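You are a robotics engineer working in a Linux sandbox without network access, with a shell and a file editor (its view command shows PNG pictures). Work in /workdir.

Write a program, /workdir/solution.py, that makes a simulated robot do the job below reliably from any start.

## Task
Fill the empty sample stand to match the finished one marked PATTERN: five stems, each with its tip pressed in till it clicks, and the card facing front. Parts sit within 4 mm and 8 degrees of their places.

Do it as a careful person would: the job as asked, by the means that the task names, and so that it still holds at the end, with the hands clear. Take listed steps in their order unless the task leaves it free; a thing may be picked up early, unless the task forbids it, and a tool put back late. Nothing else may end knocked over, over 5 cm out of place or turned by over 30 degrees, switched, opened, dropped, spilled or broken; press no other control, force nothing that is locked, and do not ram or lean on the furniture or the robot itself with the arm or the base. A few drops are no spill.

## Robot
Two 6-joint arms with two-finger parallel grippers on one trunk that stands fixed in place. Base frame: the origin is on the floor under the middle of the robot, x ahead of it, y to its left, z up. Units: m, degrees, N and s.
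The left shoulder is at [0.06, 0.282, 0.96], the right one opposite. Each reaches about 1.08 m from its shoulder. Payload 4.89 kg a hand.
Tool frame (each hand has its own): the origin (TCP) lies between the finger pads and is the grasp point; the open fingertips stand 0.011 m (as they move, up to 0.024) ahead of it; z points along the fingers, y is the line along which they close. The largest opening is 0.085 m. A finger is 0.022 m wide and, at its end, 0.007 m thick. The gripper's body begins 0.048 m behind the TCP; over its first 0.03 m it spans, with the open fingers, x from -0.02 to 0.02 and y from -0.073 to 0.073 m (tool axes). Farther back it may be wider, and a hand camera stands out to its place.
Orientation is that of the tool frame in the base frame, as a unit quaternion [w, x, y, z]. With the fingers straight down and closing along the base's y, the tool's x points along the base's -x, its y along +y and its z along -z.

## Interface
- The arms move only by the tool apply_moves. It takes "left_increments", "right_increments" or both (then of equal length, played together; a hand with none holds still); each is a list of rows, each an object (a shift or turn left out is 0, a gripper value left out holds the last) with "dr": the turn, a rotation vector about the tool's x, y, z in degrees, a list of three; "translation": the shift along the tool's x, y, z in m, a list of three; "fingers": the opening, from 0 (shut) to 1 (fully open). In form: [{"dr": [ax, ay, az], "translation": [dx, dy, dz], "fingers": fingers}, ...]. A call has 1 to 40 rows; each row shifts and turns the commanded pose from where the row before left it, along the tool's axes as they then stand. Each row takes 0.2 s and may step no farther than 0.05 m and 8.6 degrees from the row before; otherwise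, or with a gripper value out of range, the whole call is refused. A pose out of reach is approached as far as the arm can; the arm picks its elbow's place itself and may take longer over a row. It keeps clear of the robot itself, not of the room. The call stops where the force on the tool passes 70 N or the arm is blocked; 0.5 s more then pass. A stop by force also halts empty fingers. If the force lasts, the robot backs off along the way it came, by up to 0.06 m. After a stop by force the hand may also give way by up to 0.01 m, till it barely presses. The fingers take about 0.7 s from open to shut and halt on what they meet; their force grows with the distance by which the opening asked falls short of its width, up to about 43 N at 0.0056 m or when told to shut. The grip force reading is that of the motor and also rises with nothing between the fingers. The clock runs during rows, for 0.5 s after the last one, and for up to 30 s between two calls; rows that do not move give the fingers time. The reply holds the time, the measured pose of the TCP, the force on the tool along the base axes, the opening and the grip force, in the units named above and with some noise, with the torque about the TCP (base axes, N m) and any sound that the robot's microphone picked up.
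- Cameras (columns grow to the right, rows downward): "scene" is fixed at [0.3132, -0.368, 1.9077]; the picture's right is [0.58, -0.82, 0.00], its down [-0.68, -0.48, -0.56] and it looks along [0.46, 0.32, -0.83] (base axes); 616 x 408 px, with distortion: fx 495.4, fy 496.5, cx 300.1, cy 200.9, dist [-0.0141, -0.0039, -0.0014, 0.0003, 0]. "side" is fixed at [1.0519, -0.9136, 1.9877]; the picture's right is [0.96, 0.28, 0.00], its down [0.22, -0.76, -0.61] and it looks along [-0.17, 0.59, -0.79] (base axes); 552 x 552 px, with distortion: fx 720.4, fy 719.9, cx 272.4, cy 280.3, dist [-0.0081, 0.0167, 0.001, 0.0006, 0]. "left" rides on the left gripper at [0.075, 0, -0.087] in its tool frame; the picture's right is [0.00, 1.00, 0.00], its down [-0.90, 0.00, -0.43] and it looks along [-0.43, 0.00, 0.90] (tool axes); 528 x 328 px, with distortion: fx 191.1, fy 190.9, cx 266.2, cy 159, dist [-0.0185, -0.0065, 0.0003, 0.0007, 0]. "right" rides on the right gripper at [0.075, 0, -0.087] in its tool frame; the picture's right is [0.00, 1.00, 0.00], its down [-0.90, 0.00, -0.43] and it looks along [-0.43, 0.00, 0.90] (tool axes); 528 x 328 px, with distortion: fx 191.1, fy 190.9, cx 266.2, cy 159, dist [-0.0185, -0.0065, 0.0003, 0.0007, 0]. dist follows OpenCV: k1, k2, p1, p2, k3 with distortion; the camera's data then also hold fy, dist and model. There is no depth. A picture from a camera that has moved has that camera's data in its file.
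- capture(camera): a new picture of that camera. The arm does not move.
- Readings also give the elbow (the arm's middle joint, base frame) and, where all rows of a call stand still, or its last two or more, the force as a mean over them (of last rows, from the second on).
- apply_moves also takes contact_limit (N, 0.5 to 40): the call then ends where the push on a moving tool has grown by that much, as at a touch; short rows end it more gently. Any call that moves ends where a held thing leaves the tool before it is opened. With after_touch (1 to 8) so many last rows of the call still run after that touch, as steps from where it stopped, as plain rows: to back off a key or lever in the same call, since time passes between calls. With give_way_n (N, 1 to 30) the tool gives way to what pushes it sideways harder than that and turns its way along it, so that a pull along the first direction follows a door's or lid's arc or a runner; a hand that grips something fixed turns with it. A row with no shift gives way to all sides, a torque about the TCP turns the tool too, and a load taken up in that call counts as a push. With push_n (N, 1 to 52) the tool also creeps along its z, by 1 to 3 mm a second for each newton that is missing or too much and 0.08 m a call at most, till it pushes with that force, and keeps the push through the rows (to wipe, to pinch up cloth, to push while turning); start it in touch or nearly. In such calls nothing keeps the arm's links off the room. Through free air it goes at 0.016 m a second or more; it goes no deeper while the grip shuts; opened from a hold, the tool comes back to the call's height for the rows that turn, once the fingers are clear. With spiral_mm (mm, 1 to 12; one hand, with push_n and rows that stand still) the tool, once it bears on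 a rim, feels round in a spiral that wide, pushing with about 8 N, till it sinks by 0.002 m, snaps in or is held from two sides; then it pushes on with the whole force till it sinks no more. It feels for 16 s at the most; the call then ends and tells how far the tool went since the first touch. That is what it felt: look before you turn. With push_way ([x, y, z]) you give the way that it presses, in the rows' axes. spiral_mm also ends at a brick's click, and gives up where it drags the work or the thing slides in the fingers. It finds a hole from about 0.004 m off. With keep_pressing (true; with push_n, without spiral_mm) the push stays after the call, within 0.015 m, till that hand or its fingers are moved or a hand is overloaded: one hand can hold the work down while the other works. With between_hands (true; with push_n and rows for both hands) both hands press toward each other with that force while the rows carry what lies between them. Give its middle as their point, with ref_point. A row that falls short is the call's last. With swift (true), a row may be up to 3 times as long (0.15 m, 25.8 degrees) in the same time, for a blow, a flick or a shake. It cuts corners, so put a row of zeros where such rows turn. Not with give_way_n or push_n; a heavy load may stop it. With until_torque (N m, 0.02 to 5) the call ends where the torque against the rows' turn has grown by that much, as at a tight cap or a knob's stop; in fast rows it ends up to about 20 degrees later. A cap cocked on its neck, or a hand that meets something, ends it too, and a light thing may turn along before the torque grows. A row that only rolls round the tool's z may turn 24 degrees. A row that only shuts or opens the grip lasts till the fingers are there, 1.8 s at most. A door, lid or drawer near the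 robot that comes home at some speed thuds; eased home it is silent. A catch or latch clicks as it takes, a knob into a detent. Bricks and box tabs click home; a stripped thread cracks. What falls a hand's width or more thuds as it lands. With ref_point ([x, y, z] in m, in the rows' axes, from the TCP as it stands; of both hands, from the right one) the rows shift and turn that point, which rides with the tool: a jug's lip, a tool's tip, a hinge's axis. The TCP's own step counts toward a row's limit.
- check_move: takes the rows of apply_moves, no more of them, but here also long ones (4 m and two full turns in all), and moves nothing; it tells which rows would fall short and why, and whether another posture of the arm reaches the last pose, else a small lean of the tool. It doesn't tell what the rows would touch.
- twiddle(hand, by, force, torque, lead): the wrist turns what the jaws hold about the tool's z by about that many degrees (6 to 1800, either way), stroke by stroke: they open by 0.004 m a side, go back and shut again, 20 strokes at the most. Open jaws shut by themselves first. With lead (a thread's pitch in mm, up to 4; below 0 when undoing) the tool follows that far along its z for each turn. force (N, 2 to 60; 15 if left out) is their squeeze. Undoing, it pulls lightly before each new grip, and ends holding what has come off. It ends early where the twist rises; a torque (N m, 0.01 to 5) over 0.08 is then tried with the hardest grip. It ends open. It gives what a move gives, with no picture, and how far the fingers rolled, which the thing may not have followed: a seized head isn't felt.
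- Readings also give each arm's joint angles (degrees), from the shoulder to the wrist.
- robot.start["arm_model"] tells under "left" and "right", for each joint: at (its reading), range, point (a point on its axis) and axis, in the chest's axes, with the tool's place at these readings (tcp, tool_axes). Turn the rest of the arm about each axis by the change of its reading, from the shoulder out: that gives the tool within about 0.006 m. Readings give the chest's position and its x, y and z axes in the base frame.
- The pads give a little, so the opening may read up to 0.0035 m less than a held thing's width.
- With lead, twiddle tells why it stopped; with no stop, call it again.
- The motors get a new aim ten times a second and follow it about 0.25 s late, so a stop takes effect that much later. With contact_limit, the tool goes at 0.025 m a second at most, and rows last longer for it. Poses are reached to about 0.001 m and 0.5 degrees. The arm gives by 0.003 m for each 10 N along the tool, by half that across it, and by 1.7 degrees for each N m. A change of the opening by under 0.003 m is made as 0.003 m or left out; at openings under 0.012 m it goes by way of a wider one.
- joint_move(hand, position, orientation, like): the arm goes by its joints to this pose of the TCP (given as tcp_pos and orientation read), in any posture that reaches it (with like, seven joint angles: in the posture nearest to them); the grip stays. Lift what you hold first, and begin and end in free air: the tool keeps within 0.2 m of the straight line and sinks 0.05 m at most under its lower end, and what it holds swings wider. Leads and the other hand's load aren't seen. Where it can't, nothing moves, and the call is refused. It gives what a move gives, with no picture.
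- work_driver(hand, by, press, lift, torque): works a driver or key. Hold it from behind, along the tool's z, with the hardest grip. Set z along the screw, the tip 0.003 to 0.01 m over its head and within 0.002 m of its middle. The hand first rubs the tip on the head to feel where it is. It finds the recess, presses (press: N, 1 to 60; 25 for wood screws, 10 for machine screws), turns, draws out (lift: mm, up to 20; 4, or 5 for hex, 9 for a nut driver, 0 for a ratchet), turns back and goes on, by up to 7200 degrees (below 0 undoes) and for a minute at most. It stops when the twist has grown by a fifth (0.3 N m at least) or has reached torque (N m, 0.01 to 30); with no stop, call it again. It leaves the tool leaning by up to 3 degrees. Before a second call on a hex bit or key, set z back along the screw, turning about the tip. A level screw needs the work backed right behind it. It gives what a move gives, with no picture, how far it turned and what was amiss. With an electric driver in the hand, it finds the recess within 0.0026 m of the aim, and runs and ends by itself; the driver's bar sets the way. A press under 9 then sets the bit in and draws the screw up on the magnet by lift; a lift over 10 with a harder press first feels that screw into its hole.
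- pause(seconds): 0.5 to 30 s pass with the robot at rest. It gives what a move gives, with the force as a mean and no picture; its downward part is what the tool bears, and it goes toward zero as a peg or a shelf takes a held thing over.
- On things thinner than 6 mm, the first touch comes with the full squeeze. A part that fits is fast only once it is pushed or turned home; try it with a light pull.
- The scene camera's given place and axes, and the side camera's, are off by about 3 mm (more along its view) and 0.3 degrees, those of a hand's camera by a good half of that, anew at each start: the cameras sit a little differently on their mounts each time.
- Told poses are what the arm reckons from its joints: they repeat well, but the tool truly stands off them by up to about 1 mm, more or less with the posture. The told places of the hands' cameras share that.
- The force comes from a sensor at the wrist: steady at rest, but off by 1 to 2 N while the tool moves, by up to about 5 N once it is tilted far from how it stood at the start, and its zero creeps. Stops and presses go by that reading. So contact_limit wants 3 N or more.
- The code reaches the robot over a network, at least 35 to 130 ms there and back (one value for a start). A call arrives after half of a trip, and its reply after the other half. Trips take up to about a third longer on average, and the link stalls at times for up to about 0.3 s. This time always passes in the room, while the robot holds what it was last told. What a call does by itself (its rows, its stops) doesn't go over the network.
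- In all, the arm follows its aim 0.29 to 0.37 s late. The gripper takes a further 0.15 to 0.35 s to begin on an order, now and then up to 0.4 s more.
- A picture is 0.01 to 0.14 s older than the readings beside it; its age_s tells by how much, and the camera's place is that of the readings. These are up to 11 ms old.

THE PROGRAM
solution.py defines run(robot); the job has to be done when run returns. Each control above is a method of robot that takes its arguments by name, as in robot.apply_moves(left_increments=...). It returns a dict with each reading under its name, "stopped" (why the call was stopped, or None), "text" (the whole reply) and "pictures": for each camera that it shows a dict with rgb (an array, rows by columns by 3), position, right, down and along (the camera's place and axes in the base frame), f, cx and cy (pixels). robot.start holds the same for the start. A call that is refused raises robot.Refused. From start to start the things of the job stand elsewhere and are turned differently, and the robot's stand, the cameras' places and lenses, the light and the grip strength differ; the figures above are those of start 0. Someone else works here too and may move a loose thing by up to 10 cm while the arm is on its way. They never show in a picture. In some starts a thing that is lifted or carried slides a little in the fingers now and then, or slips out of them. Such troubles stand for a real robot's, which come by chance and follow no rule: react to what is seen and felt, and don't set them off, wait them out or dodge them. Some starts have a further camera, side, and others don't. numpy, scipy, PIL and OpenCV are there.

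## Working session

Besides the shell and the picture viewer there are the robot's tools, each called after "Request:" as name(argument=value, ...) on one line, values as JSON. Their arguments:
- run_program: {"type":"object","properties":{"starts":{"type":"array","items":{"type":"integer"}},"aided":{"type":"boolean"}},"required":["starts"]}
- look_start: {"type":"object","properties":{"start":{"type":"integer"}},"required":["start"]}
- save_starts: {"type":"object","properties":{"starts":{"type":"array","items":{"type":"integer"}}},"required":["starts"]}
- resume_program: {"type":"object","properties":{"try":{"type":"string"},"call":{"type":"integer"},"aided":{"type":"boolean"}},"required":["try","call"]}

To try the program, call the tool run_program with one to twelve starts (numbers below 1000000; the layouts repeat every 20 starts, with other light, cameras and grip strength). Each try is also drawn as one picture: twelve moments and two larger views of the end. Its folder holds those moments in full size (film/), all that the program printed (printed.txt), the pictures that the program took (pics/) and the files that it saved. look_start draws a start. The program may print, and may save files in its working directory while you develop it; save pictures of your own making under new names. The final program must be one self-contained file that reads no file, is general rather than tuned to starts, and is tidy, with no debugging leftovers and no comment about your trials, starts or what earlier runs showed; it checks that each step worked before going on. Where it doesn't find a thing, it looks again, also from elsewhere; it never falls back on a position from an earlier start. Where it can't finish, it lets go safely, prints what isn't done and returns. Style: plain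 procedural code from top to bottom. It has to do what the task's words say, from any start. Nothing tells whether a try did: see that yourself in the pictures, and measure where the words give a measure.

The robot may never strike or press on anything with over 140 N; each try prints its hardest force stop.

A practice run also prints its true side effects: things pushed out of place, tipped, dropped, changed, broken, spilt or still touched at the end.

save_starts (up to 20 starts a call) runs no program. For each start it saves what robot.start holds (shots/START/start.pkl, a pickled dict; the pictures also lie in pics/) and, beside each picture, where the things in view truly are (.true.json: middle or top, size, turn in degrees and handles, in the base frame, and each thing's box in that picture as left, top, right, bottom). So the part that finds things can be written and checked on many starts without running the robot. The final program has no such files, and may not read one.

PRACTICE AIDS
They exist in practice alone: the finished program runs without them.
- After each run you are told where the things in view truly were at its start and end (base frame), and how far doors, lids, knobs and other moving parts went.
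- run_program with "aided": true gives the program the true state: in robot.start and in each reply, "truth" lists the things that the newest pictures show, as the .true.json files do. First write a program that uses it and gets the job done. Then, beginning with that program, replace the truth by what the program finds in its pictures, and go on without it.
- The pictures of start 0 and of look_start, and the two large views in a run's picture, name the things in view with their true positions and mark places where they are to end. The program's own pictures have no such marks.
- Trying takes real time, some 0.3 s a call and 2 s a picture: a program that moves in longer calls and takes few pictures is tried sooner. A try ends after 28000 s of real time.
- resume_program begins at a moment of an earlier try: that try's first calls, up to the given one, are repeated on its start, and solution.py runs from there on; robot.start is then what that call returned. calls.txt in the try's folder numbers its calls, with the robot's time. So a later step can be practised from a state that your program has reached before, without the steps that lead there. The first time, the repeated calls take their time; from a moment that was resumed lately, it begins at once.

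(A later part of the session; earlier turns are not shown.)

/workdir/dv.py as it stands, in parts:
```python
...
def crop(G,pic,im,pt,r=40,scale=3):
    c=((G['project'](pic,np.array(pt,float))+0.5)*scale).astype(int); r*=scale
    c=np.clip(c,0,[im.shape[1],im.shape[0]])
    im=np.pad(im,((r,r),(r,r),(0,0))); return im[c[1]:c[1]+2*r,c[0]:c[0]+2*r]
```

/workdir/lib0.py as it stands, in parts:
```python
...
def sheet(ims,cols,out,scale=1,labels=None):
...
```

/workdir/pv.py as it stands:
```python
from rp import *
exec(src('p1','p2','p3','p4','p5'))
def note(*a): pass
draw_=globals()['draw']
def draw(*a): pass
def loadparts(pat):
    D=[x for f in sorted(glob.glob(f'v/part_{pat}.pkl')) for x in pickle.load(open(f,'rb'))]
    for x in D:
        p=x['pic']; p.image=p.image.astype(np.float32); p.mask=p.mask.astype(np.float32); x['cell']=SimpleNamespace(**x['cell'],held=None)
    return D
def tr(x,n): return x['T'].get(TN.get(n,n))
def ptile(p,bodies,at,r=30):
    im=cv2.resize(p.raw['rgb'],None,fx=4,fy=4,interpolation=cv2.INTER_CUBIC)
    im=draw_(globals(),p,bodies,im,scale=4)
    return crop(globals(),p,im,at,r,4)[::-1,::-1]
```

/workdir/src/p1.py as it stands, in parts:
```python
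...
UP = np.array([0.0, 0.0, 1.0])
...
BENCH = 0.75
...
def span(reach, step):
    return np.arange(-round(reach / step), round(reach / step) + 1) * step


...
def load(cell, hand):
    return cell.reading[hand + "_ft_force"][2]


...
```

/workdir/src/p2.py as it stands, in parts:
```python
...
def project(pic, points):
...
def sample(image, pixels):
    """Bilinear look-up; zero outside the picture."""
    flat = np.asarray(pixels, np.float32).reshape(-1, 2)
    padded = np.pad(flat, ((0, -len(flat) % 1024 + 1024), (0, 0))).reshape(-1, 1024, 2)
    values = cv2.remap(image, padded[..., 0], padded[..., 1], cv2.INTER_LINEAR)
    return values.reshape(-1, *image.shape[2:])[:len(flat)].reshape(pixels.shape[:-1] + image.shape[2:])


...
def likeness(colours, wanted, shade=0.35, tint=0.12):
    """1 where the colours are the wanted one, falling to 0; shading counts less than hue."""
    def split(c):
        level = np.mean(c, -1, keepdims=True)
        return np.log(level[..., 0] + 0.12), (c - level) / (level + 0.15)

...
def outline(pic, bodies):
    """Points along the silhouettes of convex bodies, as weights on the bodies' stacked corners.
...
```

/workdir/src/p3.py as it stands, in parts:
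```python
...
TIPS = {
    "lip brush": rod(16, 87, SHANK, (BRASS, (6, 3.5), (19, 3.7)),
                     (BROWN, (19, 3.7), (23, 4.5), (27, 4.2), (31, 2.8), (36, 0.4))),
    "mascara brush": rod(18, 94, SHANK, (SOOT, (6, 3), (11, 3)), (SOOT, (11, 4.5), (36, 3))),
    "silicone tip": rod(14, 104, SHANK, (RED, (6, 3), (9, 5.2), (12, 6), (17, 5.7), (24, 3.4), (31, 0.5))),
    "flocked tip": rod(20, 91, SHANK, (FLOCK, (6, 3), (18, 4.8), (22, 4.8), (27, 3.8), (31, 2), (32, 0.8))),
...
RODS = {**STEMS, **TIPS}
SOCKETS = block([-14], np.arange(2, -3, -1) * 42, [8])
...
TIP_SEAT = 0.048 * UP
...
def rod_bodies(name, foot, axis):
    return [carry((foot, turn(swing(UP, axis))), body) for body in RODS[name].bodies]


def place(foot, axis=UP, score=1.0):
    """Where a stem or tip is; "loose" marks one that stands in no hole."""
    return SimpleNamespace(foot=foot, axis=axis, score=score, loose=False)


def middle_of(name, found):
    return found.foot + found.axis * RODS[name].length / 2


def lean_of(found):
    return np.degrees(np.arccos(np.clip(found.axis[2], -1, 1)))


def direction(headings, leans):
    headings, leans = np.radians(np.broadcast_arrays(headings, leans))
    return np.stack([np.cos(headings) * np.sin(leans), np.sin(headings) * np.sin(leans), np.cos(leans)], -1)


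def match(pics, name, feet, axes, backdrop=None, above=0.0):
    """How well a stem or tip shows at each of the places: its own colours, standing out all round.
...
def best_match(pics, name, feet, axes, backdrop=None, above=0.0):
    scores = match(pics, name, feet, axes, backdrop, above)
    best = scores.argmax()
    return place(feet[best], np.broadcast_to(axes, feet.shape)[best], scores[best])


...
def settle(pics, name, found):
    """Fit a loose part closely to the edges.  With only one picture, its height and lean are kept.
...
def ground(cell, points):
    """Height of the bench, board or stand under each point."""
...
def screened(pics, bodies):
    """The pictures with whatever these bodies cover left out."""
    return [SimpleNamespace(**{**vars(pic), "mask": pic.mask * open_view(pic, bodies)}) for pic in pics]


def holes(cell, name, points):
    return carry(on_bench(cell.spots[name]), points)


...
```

Request:
run_program(starts=[150,151,152,153,154,155,156,157,158,159], aided=true)

```text
start 150: the program ran to its end; ended at 470 s after 194 calls; force stops 0; side effects: none; picture: runs/029_start150/film.png
truly, at the start (base frame, m): empty sample stand middle [0.699, -0.056, 0.765], turned -87.0 degrees; header card middle [0.757, -0.348, 0.808], turned -86.0 degrees; pink sample stem middle [0.617, 0.146, 0.784], turned -88.0 degrees; white sample stem middle [0.612, 0.284, 0.784], turned -88.0 degrees; blue sample stem middle [0.618, 0.099, 0.784], turned -88.0 degrees; gold sample stem middle [0.614, 0.238, 0.784], turned -88.0 degrees; green sample stem middle [0.615, 0.192, 0.784], turned -88.0 degrees; mascara brush middle [0.776, -0.121, 0.754], turned -123.0 degrees; silicone tip middle [0.709, -0.483, 0.756], turned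 -6.0 degrees; large flocked tip middle [0.685, -0.395, 0.774], turned -86.0 degrees; steel ball tip middle [0.682, -0.354, 0.771], turned -86.0 degrees; lip brush middle [0.769, -0.197, 0.754], turned -176.0 degrees; stem board middle [0.615, 0.192, 0.756], turned -88.0 degrees; pattern stand middle [0.739, 0.226, 0.803], turned -83.0 degrees; tip board middle [0.717, -0.351, 0.765], turned -86.0 degrees; staking pin middle [0.885, 0.089, 0.796], slid to -0.0 (shut 0.0, open 0.006)
truly, at the end (base frame, m): empty sample stand middle [0.699, -0.056, 0.765], turned -87.0 degrees; header card middle [0.757, -0.349, 0.808], turned -86.0 degrees; pink sample stem middle [0.617, 0.145, 0.784], turned -126.0 degrees; white sample stem middle [0.605, 0.301, 0.774], turned -139.0 degrees; blue sample stem middle [0.638, 0.054, 0.777], turned -119.0 degrees; gold sample stem middle [0.676, -0.097, 0.796], turned -126.0 degrees; green sample stem middle [0.691, 0.101, 0.759], turned -89.0 degrees; mascara brush middle [0.776, -0.121, 0.754], turned -123.0 degrees; silicone tip middle [0.709, -0.483, 0.756], turned -6.0 degrees; large flocked tip middle [0.679, -0.056, 0.772], turned -146.0 degrees; steel ball tip middle [0.666, -0.346, 0.768], turned 9.0 degrees; lip brush middle [0.769, -0.197, 0.754], turned -176.0 degrees; stem board middle [0.615, 0.192, 0.756], turned -88.0 degrees; right press trigger middle [0.848, 0.023, 0.785], slid to -0.0 (shut 0.0, open 0.003); pattern stand middle [0.739, 0.226, 0.803], turned -83.0 degrees; staking pin middle [0.885, 0.089, 0.796], slid to -0.0 (shut 0.0, open 0.006)
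truly, parts that move: staking pin slides from 0 (shut) to 6 (open) mm: -0 at the start, -0 to -0 on the way, -0 at the end; right press trigger slides from 0 (shut) to 3 (open) mm: -0 at the start, -0 to -0 on the way, -0 at the end

start 151: the program ran to its end; ended at 532 s after 208 calls; force stops 0; side effects: none; picture: runs/029_start151/film.png
truly, at the start (base frame, m): empty sample stand middle [0.884, 0.022, 0.765], turned -76.0 degrees; header card middle [0.899, -0.241, 0.808], turned -87.0 degrees; pink sample stem middle [0.761, 0.255, 0.784], turned -78.0 degrees; white sample stem middle [0.733, 0.391, 0.784], turned -78.0 degrees; blue sample stem middle [0.77, 0.21, 0.784], turned -78.0 degrees; gold sample stem middle [0.742, 0.345, 0.784], turned -78.0 degrees; green sample stem middle [0.751, 0.3, 0.784], turned -78.0 degrees; mascara brush middle [0.879, -0.45, 0.754], turned -137.0 degrees; silicone tip middle [0.828, -0.329, 0.773], turned -87.0 degrees; large flocked tip middle [0.826, -0.287, 0.774], turned -87.0 degrees; steel ball tip middle [0.824, -0.245, 0.771], turned -87.0 degrees; lip brush middle [0.754, -0.04, 0.754], turned -114.0 degrees; tip board middle [0.859, -0.243, 0.765], turned -87.0 degrees; stem board middle [0.751, 0.3, 0.756], turned -78.0 degrees
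truly, at the end (base frame, m): empty sample stand middle [0.884, 0.022, 0.765], turned -76.0 degrees; header card middle [0.899, -0.241, 0.808], turned -87.0 degrees; pink sample stem middle [0.85, 0.108, 0.796], turned -93.0 degrees; white sample stem middle [0.86, 0.059, 0.785], turned -91.0 degrees; blue sample stem middle [0.786, 0.213, 0.773], turned -82.0 degrees; gold sample stem middle [0.759, 0.345, 0.773], turned -89.0 degrees; green sample stem middle [0.814, 0.135, 0.777], turned -74.0 degrees; mascara brush middle [0.879, -0.45, 0.754], turned -137.0 degrees; silicone tip middle [0.846, -0.315, 0.77], turned 153.0 degrees; large flocked tip middle [0.855, -0.064, 0.755], turned 54.0 degrees; steel ball tip middle [0.756, -0.219, 0.754], turned -8.0 degrees; lip brush middle [0.754, -0.04, 0.754], turned -114.0 degrees; tip board middle [0.859, -0.244, 0.765], turned -87.0 degrees; finished wand middle [1.047, -0.214, 0.763], turned 92.0 degrees; finished wand middle [1.047, -0.181, 0.763], turned 88.0 degrees; finished wand middle [1.047, -0.247, 0.763], turned 96.0 degrees
truly, parts that move: right press trigger slides from 0 (shut) to 3 (open) mm: -0 at the start, -0 to -0 on the way, -0 at the end; staking pin slides from 0 (shut) to 6 (open) mm: -0 at the start, -0 to -0 on the way, -0 at the end

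start 152: the program ran to its end; ended at 491 s after 195 calls; force stops 0; side effects: none; picture: runs/029_start152/film.png
truly, at the start (base frame, m): empty sample stand middle [0.768, -0.098, 0.765], turned -97.0 degrees; header card middle [0.801, -0.341, 0.808], turned -83.0 degrees; pink sample stem middle [0.64, 0.172, 0.784], turned -113.0 degrees; white sample stem middle [0.695, 0.299, 0.784], turned -113.0 degrees; blue sample stem middle [0.622, 0.13, 0.784], turned -113.0 degrees; gold sample stem middle [0.677, 0.257, 0.784], turned -113.0 degrees; green sample stem middle [0.659, 0.214, 0.784], turned -113.0 degrees; mascara brush middle [0.704, 0.073, 0.754], turned 113.0 degrees; silicone tip middle [0.737, -0.434, 0.773], turned -83.0 degrees; large flocked tip middle [0.732, -0.392, 0.774], turned -83.0 degrees; steel ball tip middle [0.727, -0.35, 0.771], turned -83.0 degrees; lip brush middle [0.671, -0.101, 0.754], turned -127.0 degrees; stem board middle [0.659, 0.214, 0.756], turned -113.0 degrees; pattern stand middle [0.809, 0.176, 0.803], turned -91.0 degrees; tip board middle [0.761, -0.346, 0.765], turned -83.0 degrees; applicator wand middle [0.909, 0.386, 0.763], turned 179.0 degrees
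truly, at the end (base frame, m): empty sample stand middle [0.769, -0.098, 0.765], turned -97.0 degrees; header card middle [0.801, -0.341, 0.808], turned -83.0 degrees; pink sample stem middle [0.627, 0.065, 0.759], turned 83.0 degrees; white sample stem middle [0.688, 0.29, 0.789], turned -164.0 degrees; blue sample stem middle [0.607, 0.037, 0.759], turned -6.0 degrees; gold sample stem middle [0.706, 0.103, 0.777], turned -161.0 degrees; green sample stem middle [0.669, 0.201, 0.773], turned -152.0 degrees; mascara brush middle [0.704, 0.073, 0.754], turned 113.0 degrees; silicone tip middle [0.741, -0.38, 0.77], turned -4.0 degrees; large flocked tip middle [0.753, -0.358, 0.768], turned 95.0 degrees; steel ball tip middle [0.745, -0.133, 0.769], turned -32.0 degrees; lip brush middle [0.671, -0.101, 0.754], turned -127.0 degrees; stem board middle [0.659, 0.214, 0.756], turned -113.0 degrees; pattern stand middle [0.809, 0.176, 0.803], turned -91.0 degrees; right press trigger middle [0.898, 0.023, 0.785], slid to -0.0 (shut 0.0, open 0.003); applicator wand middle [0.909, 0.386, 0.763], turned 179.0 degrees
truly, parts that move: right press trigger slides from 0 (shut) to 3 (open) mm: -0 at the start, -0 to -0 on the way, -0 at the end; staking pin slides from 0 (shut) to 6 (open) mm: -0 at the start, -0 to -0 on the way, -0 at the end
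the flocked tip is no longer where it was

start 153: the program ran to its end; ended at 501 s after 196 calls; force stops 0; side effects: none; picture: runs/029_start153/film.png
truly, at the start (base frame, m): empty sample stand middle [0.803, -0.083, 0.765], turned -79.0 degrees; header card middle [0.806, -0.38, 0.808], turned -90.0 degrees; pink sample stem middle [0.667, 0.096, 0.784], turned -93.0 degrees; white sample stem middle [0.675, 0.235, 0.784], turned -93.0 degrees; blue sample stem middle [0.665, 0.05, 0.784], turned -93.0 degrees; gold sample stem middle [0.672, 0.188, 0.784], turned -93.0 degrees; green sample stem middle [0.67, 0.142, 0.784], turned -93.0 degrees; mascara brush middle [0.609, -0.273, 0.754], turned 154.0 degrees; silicone tip middle [0.646, -0.533, 0.756], turned -129.0 degrees; large flocked tip middle [0.731, -0.422, 0.774], turned -90.0 degrees; steel ball tip middle [0.731, -0.38, 0.771], turned -90.0 degrees; lip brush middle [0.699, -0.523, 0.754], turned -40.0 degrees; stem board middle [0.67, 0.142, 0.756], turned -93.0 degrees; tip board middle [0.766, -0.38, 0.765], turned -90.0 degrees; pattern stand middle [0.793, 0.171, 0.803], turned -99.0 degrees
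truly, at the end (base frame, m): empty sample stand middle [0.803, -0.083, 0.765], turned -79.0 degrees; header card middle [0.806, -0.38, 0.808], turned -90.0 degrees; pink sample stem middle [0.757, 0.011, 0.796], turned -134.0 degrees; white sample stem middle [0.661, 0.245, 0.773], turned -121.0 degrees; blue sample stem middle [0.728, -0.02, 0.777], turned -135.0 degrees; gold sample stem middle [0.656, 0.183, 0.773], turned -119.0 degrees; green sample stem middle [0.801, -0.157, 0.796], turned -129.0 degrees; mascara brush middle [0.609, -0.273, 0.754], turned 154.0 degrees; silicone tip middle [0.646, -0.533, 0.756], turned -129.0 degrees; large flocked tip middle [0.786, -0.087, 0.769], turned -65.0 degrees; steel ball tip middle [0.768, -0.18, 0.754], turned 75.0 degrees; lip brush middle [0.699, -0.523, 0.754], turned -40.0 degrees; stem board middle [0.67, 0.142, 0.756], turned -93.0 degrees; pattern stand middle [0.793, 0.171, 0.803], turned -99.0 degrees; applicator wand middle [0.909, 0.336, 0.763], turned 179.0 degrees; applicator wand middle [0.933, 0.338, 0.763], turned -176.0 degrees
truly, parts that move: right press trigger slides from 0 (shut) to 3 (open) mm: -0 at the start, -0 to -0 on the way, -0 at the end; staking pin slides from 0 (shut) to 6 (open) mm: -0 at the start, -0 to -0 on the way, -0 at the end

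start 154: the program ran to its end; ended at 471 s after 186 calls; force stops 0; side effects: none; picture: runs/029_start154/film.png
truly, at the start (base frame, m): empty sample stand middle [0.849, 0.088, 0.765], turned -78.0 degrees; header card middle [0.854, -0.173, 0.808], turned -99.0 degrees; pink sample stem middle [0.731, 0.299, 0.784], turned -90.0 degrees; white sample stem middle [0.731, 0.437, 0.784], turned -90.0 degrees; blue sample stem middle [0.731, 0.252, 0.784], turned -90.0 degrees; gold sample stem middle [0.731, 0.391, 0.784], turned -90.0 degrees; green sample stem middle [0.731, 0.345, 0.784], turned -90.0 degrees; mascara brush middle [0.694, -0.131, 0.754], turned 120.0 degrees; silicone tip middle [0.692, -0.326, 0.756], turned -19.0 degrees; large flocked tip middle [0.773, -0.202, 0.774], turned -99.0 degrees; steel ball tip middle [0.78, -0.161, 0.771], turned -99.0 degrees; lip brush middle [0.861, -0.343, 0.754], turned -120.0 degrees; stem board middle [0.731, 0.345, 0.756], turned -90.0 degrees; tip board middle [0.814, -0.167, 0.765], turned -99.0 degrees; pattern stand middle [0.852, 0.352, 0.803], turned -92.0 degrees
truly, at the end (base frame, m): empty sample stand middle [0.849, 0.088, 0.765], turned -78.0 degrees; header card middle [0.854, -0.173, 0.808], turned -99.0 degrees; pink sample stem middle [0.83, 0.159, 0.796], turned -123.0 degrees; white sample stem middle [0.678, 0.446, 0.759], turned -115.0 degrees; blue sample stem middle [0.815, 0.119, 0.796], turned -124.0 degrees; gold sample stem middle [0.804, 0.17, 0.796], turned -123.0 degrees; green sample stem middle [0.865, -0.01, 0.781], turned -117.0 degrees; mascara brush middle [0.694, -0.131, 0.754], turned 120.0 degrees; silicone tip middle [0.692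, -0.326, 0.756], turned -19.0 degrees; large flocked tip middle [0.727, -0.262, 0.755], turned 4.0 degrees; steel ball tip middle [0.726, -0.115, 0.754], turned 111.0 degrees; lip brush middle [0.861, -0.343, 0.754], turned -120.0 degrees; staking pin middle [0.985, 0.105, 0.796], slid to -0.0 (shut 0.0, open 0.006); finished wand middle [0.997, -0.131, 0.763], turned 88.0 degrees; right press trigger middle [0.948, 0.173, 0.785], slid to -0.0 (shut 0.0, open 0.003); tip board middle [0.814, -0.167, 0.765], turned -99.0 degrees
truly, parts that move: right press trigger slides from 0 (shut) to 3 (open) mm: -0 at the start, -0 to -0 on the way, -0 at the end; staking pin slides from 0 (shut) to 6 (open) mm: -0 at the start, -0 to -0 on the way, -0 at the end
the steel ball tip slipped out of the fingers

start 155: the program ran to its end; ended at 470 s after 196 calls; force stops 0; side effects: none; picture: runs/029_start155/film.png
truly, at the start (base frame, m): empty sample stand middle [0.683, -0.081, 0.765], turned -100.0 degrees; header card middle [0.706, -0.33, 0.808], turned -90.0 degrees; pink sample stem middle [0.581, 0.149, 0.784], turned -90.0 degrees; white sample stem middle [0.581, 0.287, 0.784], turned -90.0 degrees; blue sample stem middle [0.581, 0.103, 0.784], turned -90.0 degrees; gold sample stem middle [0.581, 0.241, 0.784], turned -90.0 degrees; green sample stem middle [0.581, 0.195, 0.784], turned -90.0 degrees; mascara brush middle [0.509, -0.165, 0.754], turned 164.0 degrees; silicone tip middle [0.584, -0.5, 0.756], turned 88.0 degrees; large flocked tip middle [0.631, -0.372, 0.774], turned -90.0 degrees; steel ball tip middle [0.631, -0.33, 0.771], turned -90.0 degrees; lip brush middle [0.569, -0.349, 0.754], turned -154.0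 degrees; pattern stand middle [0.673, 0.184, 0.803], turned -90.0 degrees; stem board middle [0.581, 0.195, 0.756], turned -90.0 degrees; tip board middle [0.666, -0.33, 0.765], turned -90.0 degrees; staking pin middle [0.835, 0.089, 0.796], slid to -0.0 (shut 0.0, open 0.006)
truly, at the end (base frame, m): empty sample stand middle [0.683, -0.081, 0.765], turned -100.0 degrees; header card middle [0.706, -0.33, 0.808], turned -90.0 degrees; pink sample stem middle [0.569, 0.16, 0.773], turned -128.0 degrees; white sample stem middle [0.63, 0.119, 0.777], turned -145.0 degrees; blue sample stem middle [0.628, 0.002, 0.777], turned -146.0 degrees; gold sample stem middle [0.597, 0.216, 0.771], turned -148.0 degrees; green sample stem middle [0.598, 0.193, 0.773], turned -115.0 degrees; mascara brush middle [0.509, -0.165, 0.754], turned 164.0 degrees; silicone tip middle [0.584, -0.5, 0.756], turned 88.0 degrees; large flocked tip middle [0.723, -0.212, 0.755], turned 94.0 degrees; steel ball tip middle [0.638, -0.296, 0.768], turned 48.0 degrees; lip brush middle [0.569, -0.349, 0.754], turned -154.0 degrees; stem board middle [0.581, 0.195, 0.756], turned -90.0 degrees; pattern stand middle [0.673, 0.184, 0.803], turned -90.0 degrees; right press trigger middle [0.798, 0.023, 0.785], slid to -0.0 (shut 0.0, open 0.003); staking pin middle [0.835, 0.089, 0.796], slid to -0.0 (shut 0.0, open 0.006)
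truly, parts that move: staking pin slides from 0 (shut) to 6 (open) mm: -0 at the start, -0 to -0 on the way, -0 at the end; right press trigger slides from 0 (shut) to 3 (open) mm: -0 at the start, -0 to -0 on the way, -0 at the end

start 156: the program ran to its end; ended at 509 s after 197 calls; force stops 0; side effects: none; picture: runs/029_start156/film.png
truly, at the start (base frame, m): empty sample stand middle [0.798, -0.066, 0.765], turned -72.0 degrees; header card middle [0.856, -0.33, 0.808], turned -90.0 degrees; pink sample stem middle [0.717, 0.143, 0.784], turned -74.0 degrees; white sample stem middle [0.679, 0.276, 0.784], turned -74.0 degrees; blue sample stem middle [0.73, 0.099, 0.784], turned -74.0 degrees; gold sample stem middle [0.692, 0.232, 0.784], turned -74.0 degrees; green sample stem middle [0.705, 0.187, 0.784], turned -74.0 degrees; mascara brush middle [0.667, -0.291, 0.754], turned 169.0 degrees; silicone tip middle [0.718, -0.471, 0.756], turned 75.0 degrees; large flocked tip middle [0.781, -0.372, 0.774], turned -90.0 degrees; steel ball tip middle [0.781, -0.33, 0.771], turned -90.0 degrees; lip brush middle [0.693, -0.142, 0.754], turned 88.0 degrees; stem board middle [0.705, 0.187, 0.756], turned -74.0 degrees; tip board middle [0.816, -0.33, 0.765], turned -90.0 degrees; pattern stand middle [0.84, 0.19, 0.803], turned -84.0 degrees; flocked tip middle [0.704, 0.557, 0.757], turned -71.0 degrees
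truly, at the end (base frame, m): empty sample stand middle [0.798, -0.066, 0.765], turned -72.0 degrees; header card middle [0.856, -0.33, 0.808], turned -90.0 degrees; pink sample stem middle [0.746, 0.054, 0.759], turned -107.0 degrees; white sample stem middle [0.793, -0.055, 0.778], turned -134.0 degrees; blue sample stem middle [0.716, 0.126, 0.771], turned -145.0 degrees; gold sample stem middle [0.789, -0.124, 0.782], turned -56.0 degrees; green sample stem middle [0.651, 0.167, 0.759], turned -46.0 degrees; mascara brush middle [0.667, -0.291, 0.754], turned 169.0 degrees; silicone tip middle [0.718, -0.471, 0.756], turned 75.0 degrees; large flocked tip middle [0.804, -0.17, 0.774], turned 180.0 degrees; steel ball tip middle [0.818, -0.191, 0.754], turned -2.0 degrees; lip brush middle [0.693, -0.142, 0.754], turned 88.0 degrees; stem board middle [0.705, 0.187, 0.756], turned -74.0 degrees; pattern stand middle [0.84, 0.19, 0.803], turned -84.0 degrees; right press trigger middle [0.948, 0.023, 0.785], slid to -0.0 (shut 0.0, open 0.003); staking pin middle [0.985, 0.089, 0.796], slid to -0.0 (shut 0.0, open 0.006)
truly, parts that move: right press trigger slides from 0 (shut) to 3 (open) mm: -0 at the start, -0 to -0 on the way, -0 at the end; staking pin slides from 0 (shut) to 6 (open) mm: -0 at the start, -0 to -0 on the way, -0 at the end

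start 157: the program ran to its end; ended at 486 s after 197 calls; force stops 0; side effects: none; picture: runs/029_start157/film.png
truly, at the start (base frame, m): empty sample stand middle [0.849, 0.047, 0.765], turned -77.0 degrees; header card middle [0.853, -0.234, 0.808], turned -87.0 degrees; pink sample stem middle [0.719, 0.252, 0.784], turned -88.0 degrees; white sample stem middle [0.714, 0.39, 0.784], turned -88.0 degrees; blue sample stem middle [0.721, 0.206, 0.784], turned -88.0 degrees; gold sample stem middle [0.716, 0.344, 0.784], turned -88.0 degrees; green sample stem middle [0.718, 0.298, 0.784], turned -88.0 degrees; mascara brush middle [0.724, 0.086, 0.754], turned -144.0 degrees; large flocked tip middle [0.78, -0.28, 0.774], turned -87.0 degrees; steel ball tip middle [0.778, -0.238, 0.771], turned -87.0 degrees; lip brush middle [0.697, -0.227, 0.754], turned -151.0 degrees; stem board middle [0.718, 0.298, 0.756], turned -88.0 degrees; pattern stand middle [0.854, 0.334, 0.803], turned -87.0 degrees; tip board middle [0.813, -0.236, 0.765], turned -87.0 degrees
truly, at the end (base frame, m): empty sample stand middle [0.849, 0.047, 0.765], turned -77.0 degrees; header card middle [0.853, -0.234, 0.808], turned -87.0 degrees; pink sample stem middle [0.779, 0.277, 0.759], turned 177.0 degrees; white sample stem middle [0.83, 0.068, 0.781], turned -148.0 degrees; blue sample stem middle [0.774, 0.13, 0.777], turned -114.0 degrees; gold sample stem middle [0.731, 0.32, 0.771], turned -140.0 degrees; green sample stem middle [0.744, 0.291, 0.771], turned -90.0 degrees; mascara brush middle [0.724, 0.086, 0.754], turned -144.0 degrees; lip brush middle [0.697, -0.227, 0.754], turned -151.0 degrees; pattern stand middle [0.854, 0.334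, 0.803], turned -87.0 degrees; stem board middle [0.718, 0.298, 0.756], turned -88.0 degrees; right press trigger middle [0.948, 0.123, 0.785], slid to -0.0 (shut 0.0, open 0.003); applicator wand middle [0.959, 0.486, 0.763], turned 179.0 degrees; applicator wand middle [0.983, 0.488, 0.763], turned -176.0 degrees; applicator wand middle [1.019, 0.463, 0.763], turned -175.0 degrees; parts tray middle [1.0, 0.49, 0.762], turned -88.0 degrees
truly, parts that move: right press trigger slides from 0 (shut) to 3 (open) mm: -0 at the start, -0 to -0 on the way, -0 at the end; staking pin slides from 0 (shut) to 6 (open) mm: -0 at the start, -0 to -0 on the way, -0 at the end

start 158: the program ran to its end; ended at 500 s after 194 calls; force stops 0; side effects: none; picture: runs/029_start158/film.png
truly, at the start (base frame, m): empty sample stand middle [0.853, -0.114, 0.765], turned -103.0 degrees; header card middle [0.902, -0.37, 0.808], turned -90.0 degrees; pink sample stem middle [0.763, 0.098, 0.784], turned -92.0 degrees; white sample stem middle [0.768, 0.236, 0.784], turned -92.0 degrees; blue sample stem middle [0.761, 0.052, 0.784], turned -92.0 degrees; gold sample stem middle [0.766, 0.19, 0.784], turned -92.0 degrees; green sample stem middle [0.764, 0.144, 0.784], turned -92.0 degrees; mascara brush middle [0.948, -0.347, 0.754], turned 167.0 degrees; silicone tip middle [0.778, -0.442, 0.756], turned -90.0 degrees; large flocked tip middle [0.827, -0.413, 0.774], turned -90.0 degrees; steel ball tip middle [0.827, -0.371, 0.771], turned -90.0 degrees; lip brush middle [0.765, -0.086, 0.754], turned -28.0 degrees; tip board middle [0.862, -0.37, 0.765], turned -90.0 degrees; stem board middle [0.764, 0.144, 0.756], turned -92.0 degrees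; finished wand middle [1.047, -0.364, 0.763], turned 92.0 degrees; finished wand middle [1.047, -0.331, 0.763], turned 88.0 degrees
truly, at the end (base frame, m): empty sample stand middle [0.853, -0.114, 0.765], turned -103.0 degrees; header card middle [0.902, -0.37, 0.808], turned -90.0 degrees; pink sample stem middle [0.859, -0.038, 0.796], turned -154.0 degrees; white sample stem middle [0.812, 0.068, 0.777], turned -157.0 degrees; blue sample stem middle [0.785, -0.01, 0.759], turned -168.0 degrees; gold sample stem middle [0.826, -0.128, 0.796], turned -158.0 degrees; green sample stem middle [0.83, -0.197, 0.796], turned -155.0 degrees; mascara brush middle [0.948, -0.347, 0.754], turned 167.0 degrees; silicone tip middle [0.778, -0.442, 0.756], turned -90.0 degrees; large flocked tip middle [1.001, -0.201, 0.755], turned -100.0 degrees; steel ball tip middle [0.79, -0.265, 0.754], turned 5.0 degrees; lip brush middle [0.765, -0.086, 0.754], turned -28.0 degrees; stem board middle [0.764, 0.144, 0.756], turned -92.0 degrees; right press trigger middle [0.998, -0.027, 0.785], slid to -0.0 (shut 0.0, open 0.003); pattern stand middle [0.885, 0.176, 0.803], turned -85.0 degrees; staking pin middle [1.035, 0.039, 0.796], slid to -0.0 (shut 0.0, open 0.006)
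truly, parts that move: staking pin slides from 0 (shut) to 6 (open) mm: -0 at the start, -0 to -0 on the way, -0 at the end; right press trigger slides from 0 (shut) to 3 (open) mm: -0 at the start, -0 to -0 on the way, -0 at the end

start 159: the program ran to its end; ended at 515 s after 200 calls; force stops 0; side effects: none; picture: runs/029_start159/film.png
truly, at the start (base frame, m): empty sample stand middle [0.791, -0.074, 0.765], turned -96.0 degrees; header card middle [0.798, -0.325, 0.808], turned -92.0 degrees; pink sample stem middle [0.666, 0.129, 0.784], turned -79.0 degrees; white sample stem middle [0.64, 0.265, 0.784], turned -79.0 degrees; blue sample stem middle [0.674, 0.084, 0.784], turned -79.0 degrees; gold sample stem middle [0.649, 0.22, 0.784], turned -79.0 degrees; green sample stem middle [0.657, 0.175, 0.784], turned -79.0 degrees; mascara brush middle [0.662, -0.251, 0.754], turned -143.0 degrees; silicone tip middle [0.72, -0.407, 0.773], turned -92.0 degrees; large flocked tip middle [0.722, -0.365, 0.774], turned -92.0 degrees; steel ball tip middle [0.723, -0.323, 0.771], turned -92.0 degrees; lip brush middle [0.844, -0.238, 0.754], turned -6.0 degrees; tip board middle [0.758, -0.324, 0.765], turned -92.0 degrees; stem board middle [0.657, 0.175, 0.756], turned -79.0 degrees; finished wand middle [0.947, -0.347, 0.763], turned 96.0 degrees; finished wand middle [0.947, -0.314, 0.763], turned 92.0 degrees
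truly, at the end (base frame, m): empty sample stand middle [0.791, -0.074, 0.765], turned -96.0 degrees; header card middle [0.8, -0.325, 0.808], turned -92.0 degrees; pink sample stem middle [0.68, 0.137, 0.773], turned -74.0 degrees; white sample stem middle [0.777, -0.014, 0.781], turned -144.0 degrees; blue sample stem middle [0.739, -0.013, 0.777], turned -108.0 degrees; gold sample stem middle [0.644, 0.245, 0.771], turned 175.0 degrees; green sample stem middle [0.736, -0.057, 0.777], turned -109.0 degrees; mascara brush middle [0.662, -0.251, 0.754], turned -143.0 degrees; silicone tip middle [0.735, -0.426, 0.77], turned -138.0 degrees; large flocked tip middle [0.72, -0.367, 0.774], turned -110.0 degrees; steel ball tip middle [0.7, -0.111, 0.754], turned -126.0 degrees; lip brush middle [0.844, -0.238, 0.754], turned -6.0 degrees; tip board middle [0.759, -0.324, 0.765], turned -92.0 degrees; finished wand middle [0.947, -0.347, 0.763], turned 96.0 degrees; finished wand middle [0.947, -0.314, 0.763], turned 92.0 degrees; finished wand middle [0.947, -0.281, 0.763], turned 88.0 degrees
truly, parts that move: right press trigger slides from 0 (shut) to 3 (open) mm: -0 at the start, -0 to -0 on the way, -0 at the end; staking pin slides from 0 (shut) to 6 (open) mm: -0 at the start, -0 to -0 on the way, -0 at the end
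the flocked tip sticks in its board
```

```bash
cd /workdir; cat > h2.py <<'E'
def evidence(pic, name):
    """For each pixel, how much it looks like a bit of that part: its colours, and unlike what is round it."""
    smooth = cv2.GaussianBlur(pic.image, (0, 0), 0.8)
    plain = cv2.medianBlur(np.uint8(np.clip(pic.image * 160, 0, 255)), 45) / np.float32(160)
    colours = np.unique(RODS[name].colours[RODS[name].heights > 0.006], axis=0)
    like = np.max([likeness(smooth, 1.2 * colour, tint=0.07) for colour in colours], 0)
    return np.float32(like * np.tanh(np.linalg.norm(smooth - plain, axis=-1) / 0.12))


def hunt(cell, pics, name, point):
    """Rough places for a part near a point, one for each way round: lines through the space that all pictures agree on."""
    part, step = RODS[name], 0.002
    axes = span(0.05, step) + point[0], span(0.05, step) + point[1], np.arange(BENCH, BENCH + 0.096, step)
    voxels = np.stack(np.meshgrid(*axes, indexing="ij"), -1)
    total, count = 0.0, 0.0
    for pic in pics:
        pixels = project(pic, voxels)
        seen = sample(pic.mask, pixels) > 0.99
        total, count = total + seen * np.log(sample(evidence(pic, name), pixels) + 0.05), count + seen
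    volume = np.exp(total / np.maximum(count, 1)) * (count > 1)
    volume *= voxels[..., 2] > ground(cell, voxels[:, :, 0].reshape(-1, 3)).reshape(volume.shape[:2] + (1,))
    bulk = np.average(part.heights, weights=part.radii ** 4)
    thick = gaussian_filter(volume, 0.5 * part.radii.max() / step)
    thick *= np.linalg.norm((voxels - point)[..., :2], axis=-1) < 0.035
    anchors = voxels.reshape(-1, 3)[np.argsort(-thick.ravel())[:120]]
    ways = direction(np.arange(600) * 137.508, np.degrees(np.arccos(np.linspace(1, -1, 600))))
    heights, radii = part.heights[::2], part.radii[::2]
    points = anchors[:, None, None] + ways[:, None] * (heights - bulk)[:, None]
    scores = map_coordinates(volume, np.moveaxis((points - voxels[0, 0, 0]) / step, -1, 0), order=1) @ np.sqrt(radii) / np.sqrt(radii).sum()
    found = []
    for _ in range(2):
        i, j = np.unravel_index(scores.argmax(), scores.shape)
        found.append(place(anchors[i] - bulk * ways[j], ways[j], scores[i, j]))
        scores[:, ways @ ways[j] > -0.5] = 0
    return found


def close_in(pics, name, found):
    half, random = RODS[name].length / 2, np.random.default_rng(0)
    middles, axes = middle_of(name, found)[None], found.axis[None]
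    for spread in (1, 0.7, 0.5, 0.35):
        order = np.argsort(-match(pics, name, middles - half * axes, axes))[:15]
        parents = order[np.arange(200) % len(order)]
        noise = spread * random.normal(size=(2, 200, 3)) * (np.arange(200) >= len(order))[:, None]
        middles, axes = middles[parents] + 0.0015 * noise[0], axes[parents] + 0.1 * noise[1]
        axes /= np.linalg.norm(axes, axis=1, keepdims=True)
    return best_match(pics, name, middles - half * axes, axes)


def agree(pics, bodies, shifts, c=0.04):
    total, count = np.zeros(len(shifts)), np.zeros(len(shifts))
    corners = np.vstack(bodies)
    for pic in pics:
        a, b, part, normals = outline(pic, bodies)
        pixels = project(pic, corners[a] * (1 - part) + corners[b] * part + shifts[:, None])
        smooth = cv2.GaussianBlur(pic.image, (0, 0), 0.7)
        across, along = (((sample(smooth, pixels + way) - sample(smooth, pixels - way)) ** 2).sum(-1)
                         for way in (normals, normals[:, ::-1] * [1, -1]))
        seen = sample(pic.mask, pixels) > 0.99
        total += (seen * (across - along) / (across + along + c ** 2)).sum(1)
        count += seen.sum(1)
    return total / np.maximum(count, 0.5 * count.max() + 10)
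E
cat > t27.py <<'E'
from pv import *
from scipy.ndimage import gaussian_filter,map_coordinates
import time
exec(open('h2.py').read())
def loaddrops(run='029'):
    D=[]
    for f in sorted(glob.glob(f'runs/{run}_start*/drops.pkl')):
        for k,x in enumerate(pickle.load(open(f,'rb'))):
            x['id']=f.split('start')[1][:3]+'.%d'%k; x['cell']=SimpleNamespace(**x['cell'],held=None); D.append(x)
    return D
def views(x):
    P=[SimpleNamespace(**{**vars(p),'image':p.image.astype(np.float32),'mask':p.mask.astype(np.float32)}) for p in x['pics']]
    c=x['cell']; c.parts.pop(x['name'],None) if x['kind']=='true' else 0
    B=[b for n,f in c.parts.items() for b in rod_bodies(n,f.foot,f.axis)]
    for n,i in c.sockets.items(): B+=rod_bodies(n,holes(c,'pattern',SOCKETS[i])+TIP_SEAT*(n in TIPS),UP)
    return screened(P,B)
def tile(p,name,f,at,r=42):
    im=np.uint8(255*np.clip(p.image*0.8,0,1)**0.8); im=cv2.resize(im,None,fx=3,fy=3,interpolation=cv2.INTER_CUBIC)
    return crop(globals(),p,draw_(globals(),p,rod_bodies(name,f.foot,f.axis),im,scale=3),at,r,3)[::-1,::-1]
def errs(x,f):
    t=tr(x,x['name']); return np.linalg.norm(middle_of(x['name'],f)-t['centre'])*1000,abs(lean_of(f)-t['tilt'])
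if __name__=='__main__':
    D=loaddrops(); print(len(D),np.bincount([len(x['pics']) for x in D])); R=[]; t0=time.time()
    for x in D:
        if x['kind']!='true': continue
        V=views(x); n=x['name']; H=hunt(x['cell'],V,n,x['point'])
        A=[settle(V,n,h) for h in H]; B=[settle(V,n,close_in(V,n,h)) for h in H]
        for f in A+B: f.agree=agree(V,rod_bodies(n,f.foot,f.axis),np.zeros((1,3)))[0]
        a,b,c=[max(F,key=lambda f:f.agree+f.sharp/2+f.score/2) for F in (A,B,A+B)]
        R.append([*errs(x,H[0]),*errs(x,a),*errs(x,b),*errs(x,c),c.agree,c.sharp,c.score,H[0].score])
        if R[-1][6]>3 or R[-1][7]>10 or c.agree<0.6: print(x['id'],n[:5],len(V),tr(x,n)['tilt'],np.round(R[-1][:8]).astype(int),np.round(R[-1][8:],2))
    R=np.array(R); print(len(R),time.time()-t0); print([int(((R[:,k]>3)|(R[:,k+1]>10)).sum()) for k in (0,2,4,6)]); print(np.percentile(R,[5,50,90],axis=0).round(2))
E
python3 t27.py; cat runs/029*/notes.txt | grep -c noview
```

```text
127 [  0   0   2 125]
150.2 silic 3 103 [ 6 53  5 28  2 40  2 40] [0.66 0.85 0.77 0.81]
150.7 steel 3 79 [ 7 13  6 14  6 27  6 27] [0.15 0.49 0.42 0.82]
150.8 pink  3 0 [ 6  7  2  7  5 10  2  7] [0.56 0.72 0.45 0.63]
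150.11 white 3 72 [46 51  8 44  4 29  4 29] [0.4  0.52 0.58 0.79]
151.10 white 3 0 [12  0  3  0  5  7  3  0] [0.53 0.64 0.44 0.57]
151.12 steel 3 79 [ 7 51  6 54  6 59  6 59] [0.06 0.37 0.38 0.83]
152.5 white 3 0 [ 26 107  25 109  30 125  30 125] [0.24 0.25 0.43 0.87]
152.9 steel 3 35 [ 14 129  15 126   6   0   6   0] [0.63 0.66 0.55 0.63]
152.11 pink  3 90 [3 3 1 0 1 0 1 0] [0.58 0.68 0.5  0.59]
153.6 flock 3 126 [ 53  31  52 105  52  96  52  96] [0.27 0.43 0.44 0.87]
153.7 white 3 73 [48 52 42 94 42 85 42 85] [0.12 0.3  0.69 0.97]
153.9 pink  3 0 [4 9 3 8 3 7 3 7] [0.43 0.55 0.35 0.49]
153.10 steel 3 79 [10 73  5 75  2 20  2 20] [0.3  0.61 0.4  0.87]
153.11 blue  3 0 [ 4  7  3  7  3 10  3  7] [0.57 0.66 0.55 0.54]
154.9 flock 3 91 [ 5 25  3 21  2 15  2 15] [0.63 0.63 0.72 0.91]
155.6 steel 3 79 [ 7  2  7 48  9 57  9 57] [0.2  0.32 0.34 0.71]
155.8 flock 3 91 [ 5  0  5 15  1  0  1  0] [0.49 0.71 0.46 0.87]
155.10 green 3 73 [4 4 4 3 4 3 4 3] [0.58 0.69 0.49 0.7 ]
155.12 white 3 0 [43 74 34 95 35 73 34 95] [0.27 0.37 0.45 0.85]
156.1 masca 3 94 [3 4 3 1 3 1 3 1] [0.78 1.02 0.68 0.72]
156.7 steel 3 80 [23 29 14 61 22 50 22 50] [0.09 0.25 0.38 0.8 ]
156.10 flock 3 91 [ 7 34  5 29  6 16  6 16] [0.59 0.88 0.73 0.82]
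157.6 blue  3 0 [ 2  7  4  5  3 11  4  5] [0.57 0.71 0.41 0.74]
157.9 flock 3 127 [72 82 73 13 71 74 71 74] [0.41 0.42 0.58 0.83]
157.11 steel 3 84 [44 35 48 41 49 35 49 35] [0.13 0.39 0.5  0.85]
158.2 silic 3 104 [ 4 25  2 16  1 35  2 16] [0.7  0.86 0.67 0.77]
158.8 white 3 0 [ 33 101  36 102  34  97  34  97] [0.15 0.2  0.53 0.84]
158.9 steel 3 79 [ 3 10  4  9  5  8  4  9] [0.23 0.36 0.58 0.89]
158.10 flock 2 91 [77 43 75 38 70 43 70 43] [0.47 0.71 0.82 1.02]
159.5 steel 3 79 [ 3 11  6 11  5  2  5  2] [0.23 0.46 0.7  0.93]
159.6 blue  3 0 [ 3  7  3  9  4 12  3  9] [0.47 0.61 0.5  0.63]
97 48.12376403808594
[62, 36, 41, 28]
[[ 1.27  0.    0.76  0.1   0.75  0.15  0.65  0.13  0.15  0.35  0.38  0.58]
 [ 3.25  6.63  1.91  2.75  1.86  2.52  1.51  1.41  0.75  0.88  0.62  0.76]
 [24.32 50.39 10.44 45.95 14.08 45.82  7.13 41.37  0.83  1.03  0.8   0.87]]
0
```

```bash
cd /workdir; cat > t28.py <<'E'
from t27 import *
D={x['id']:x for x in loaddrops()}; ims=[];tags=[]
for k in sys.argv[1:]:
    x=D[k]; V=views(x); n=x['name']; c=np.array(tr(x,n)['centre'])
    for p in V[:2]:
        im=cv2.resize(np.uint8(255*np.clip(p.image*0.75,0,1)**0.8),None,fx=2,fy=2,interpolation=cv2.INTER_CUBIC); ims.append(crop(globals(),p,im,c,46,2)[::-1,::-1]); tags.append(k+n[:3])
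        im=cv2.resize(np.uint8(255*np.dstack([evidence(p,n)*p.mask]*2+[np.maximum(evidence(p,n)*p.mask,0.3*(1-p.mask))])),None,fx=2,fy=2); ims.append(crop(globals(),p,im,c,46,2)[::-1,::-1]); tags.append('')
sheet(ims,8,'v/a.png',1,tags)
E
python3 t28.py 150.7 150.11 151.12 152.5 153.6 153.7 155.12 156.7 157.9 157.11 158.10 150.2
```

```text
(no output)
```

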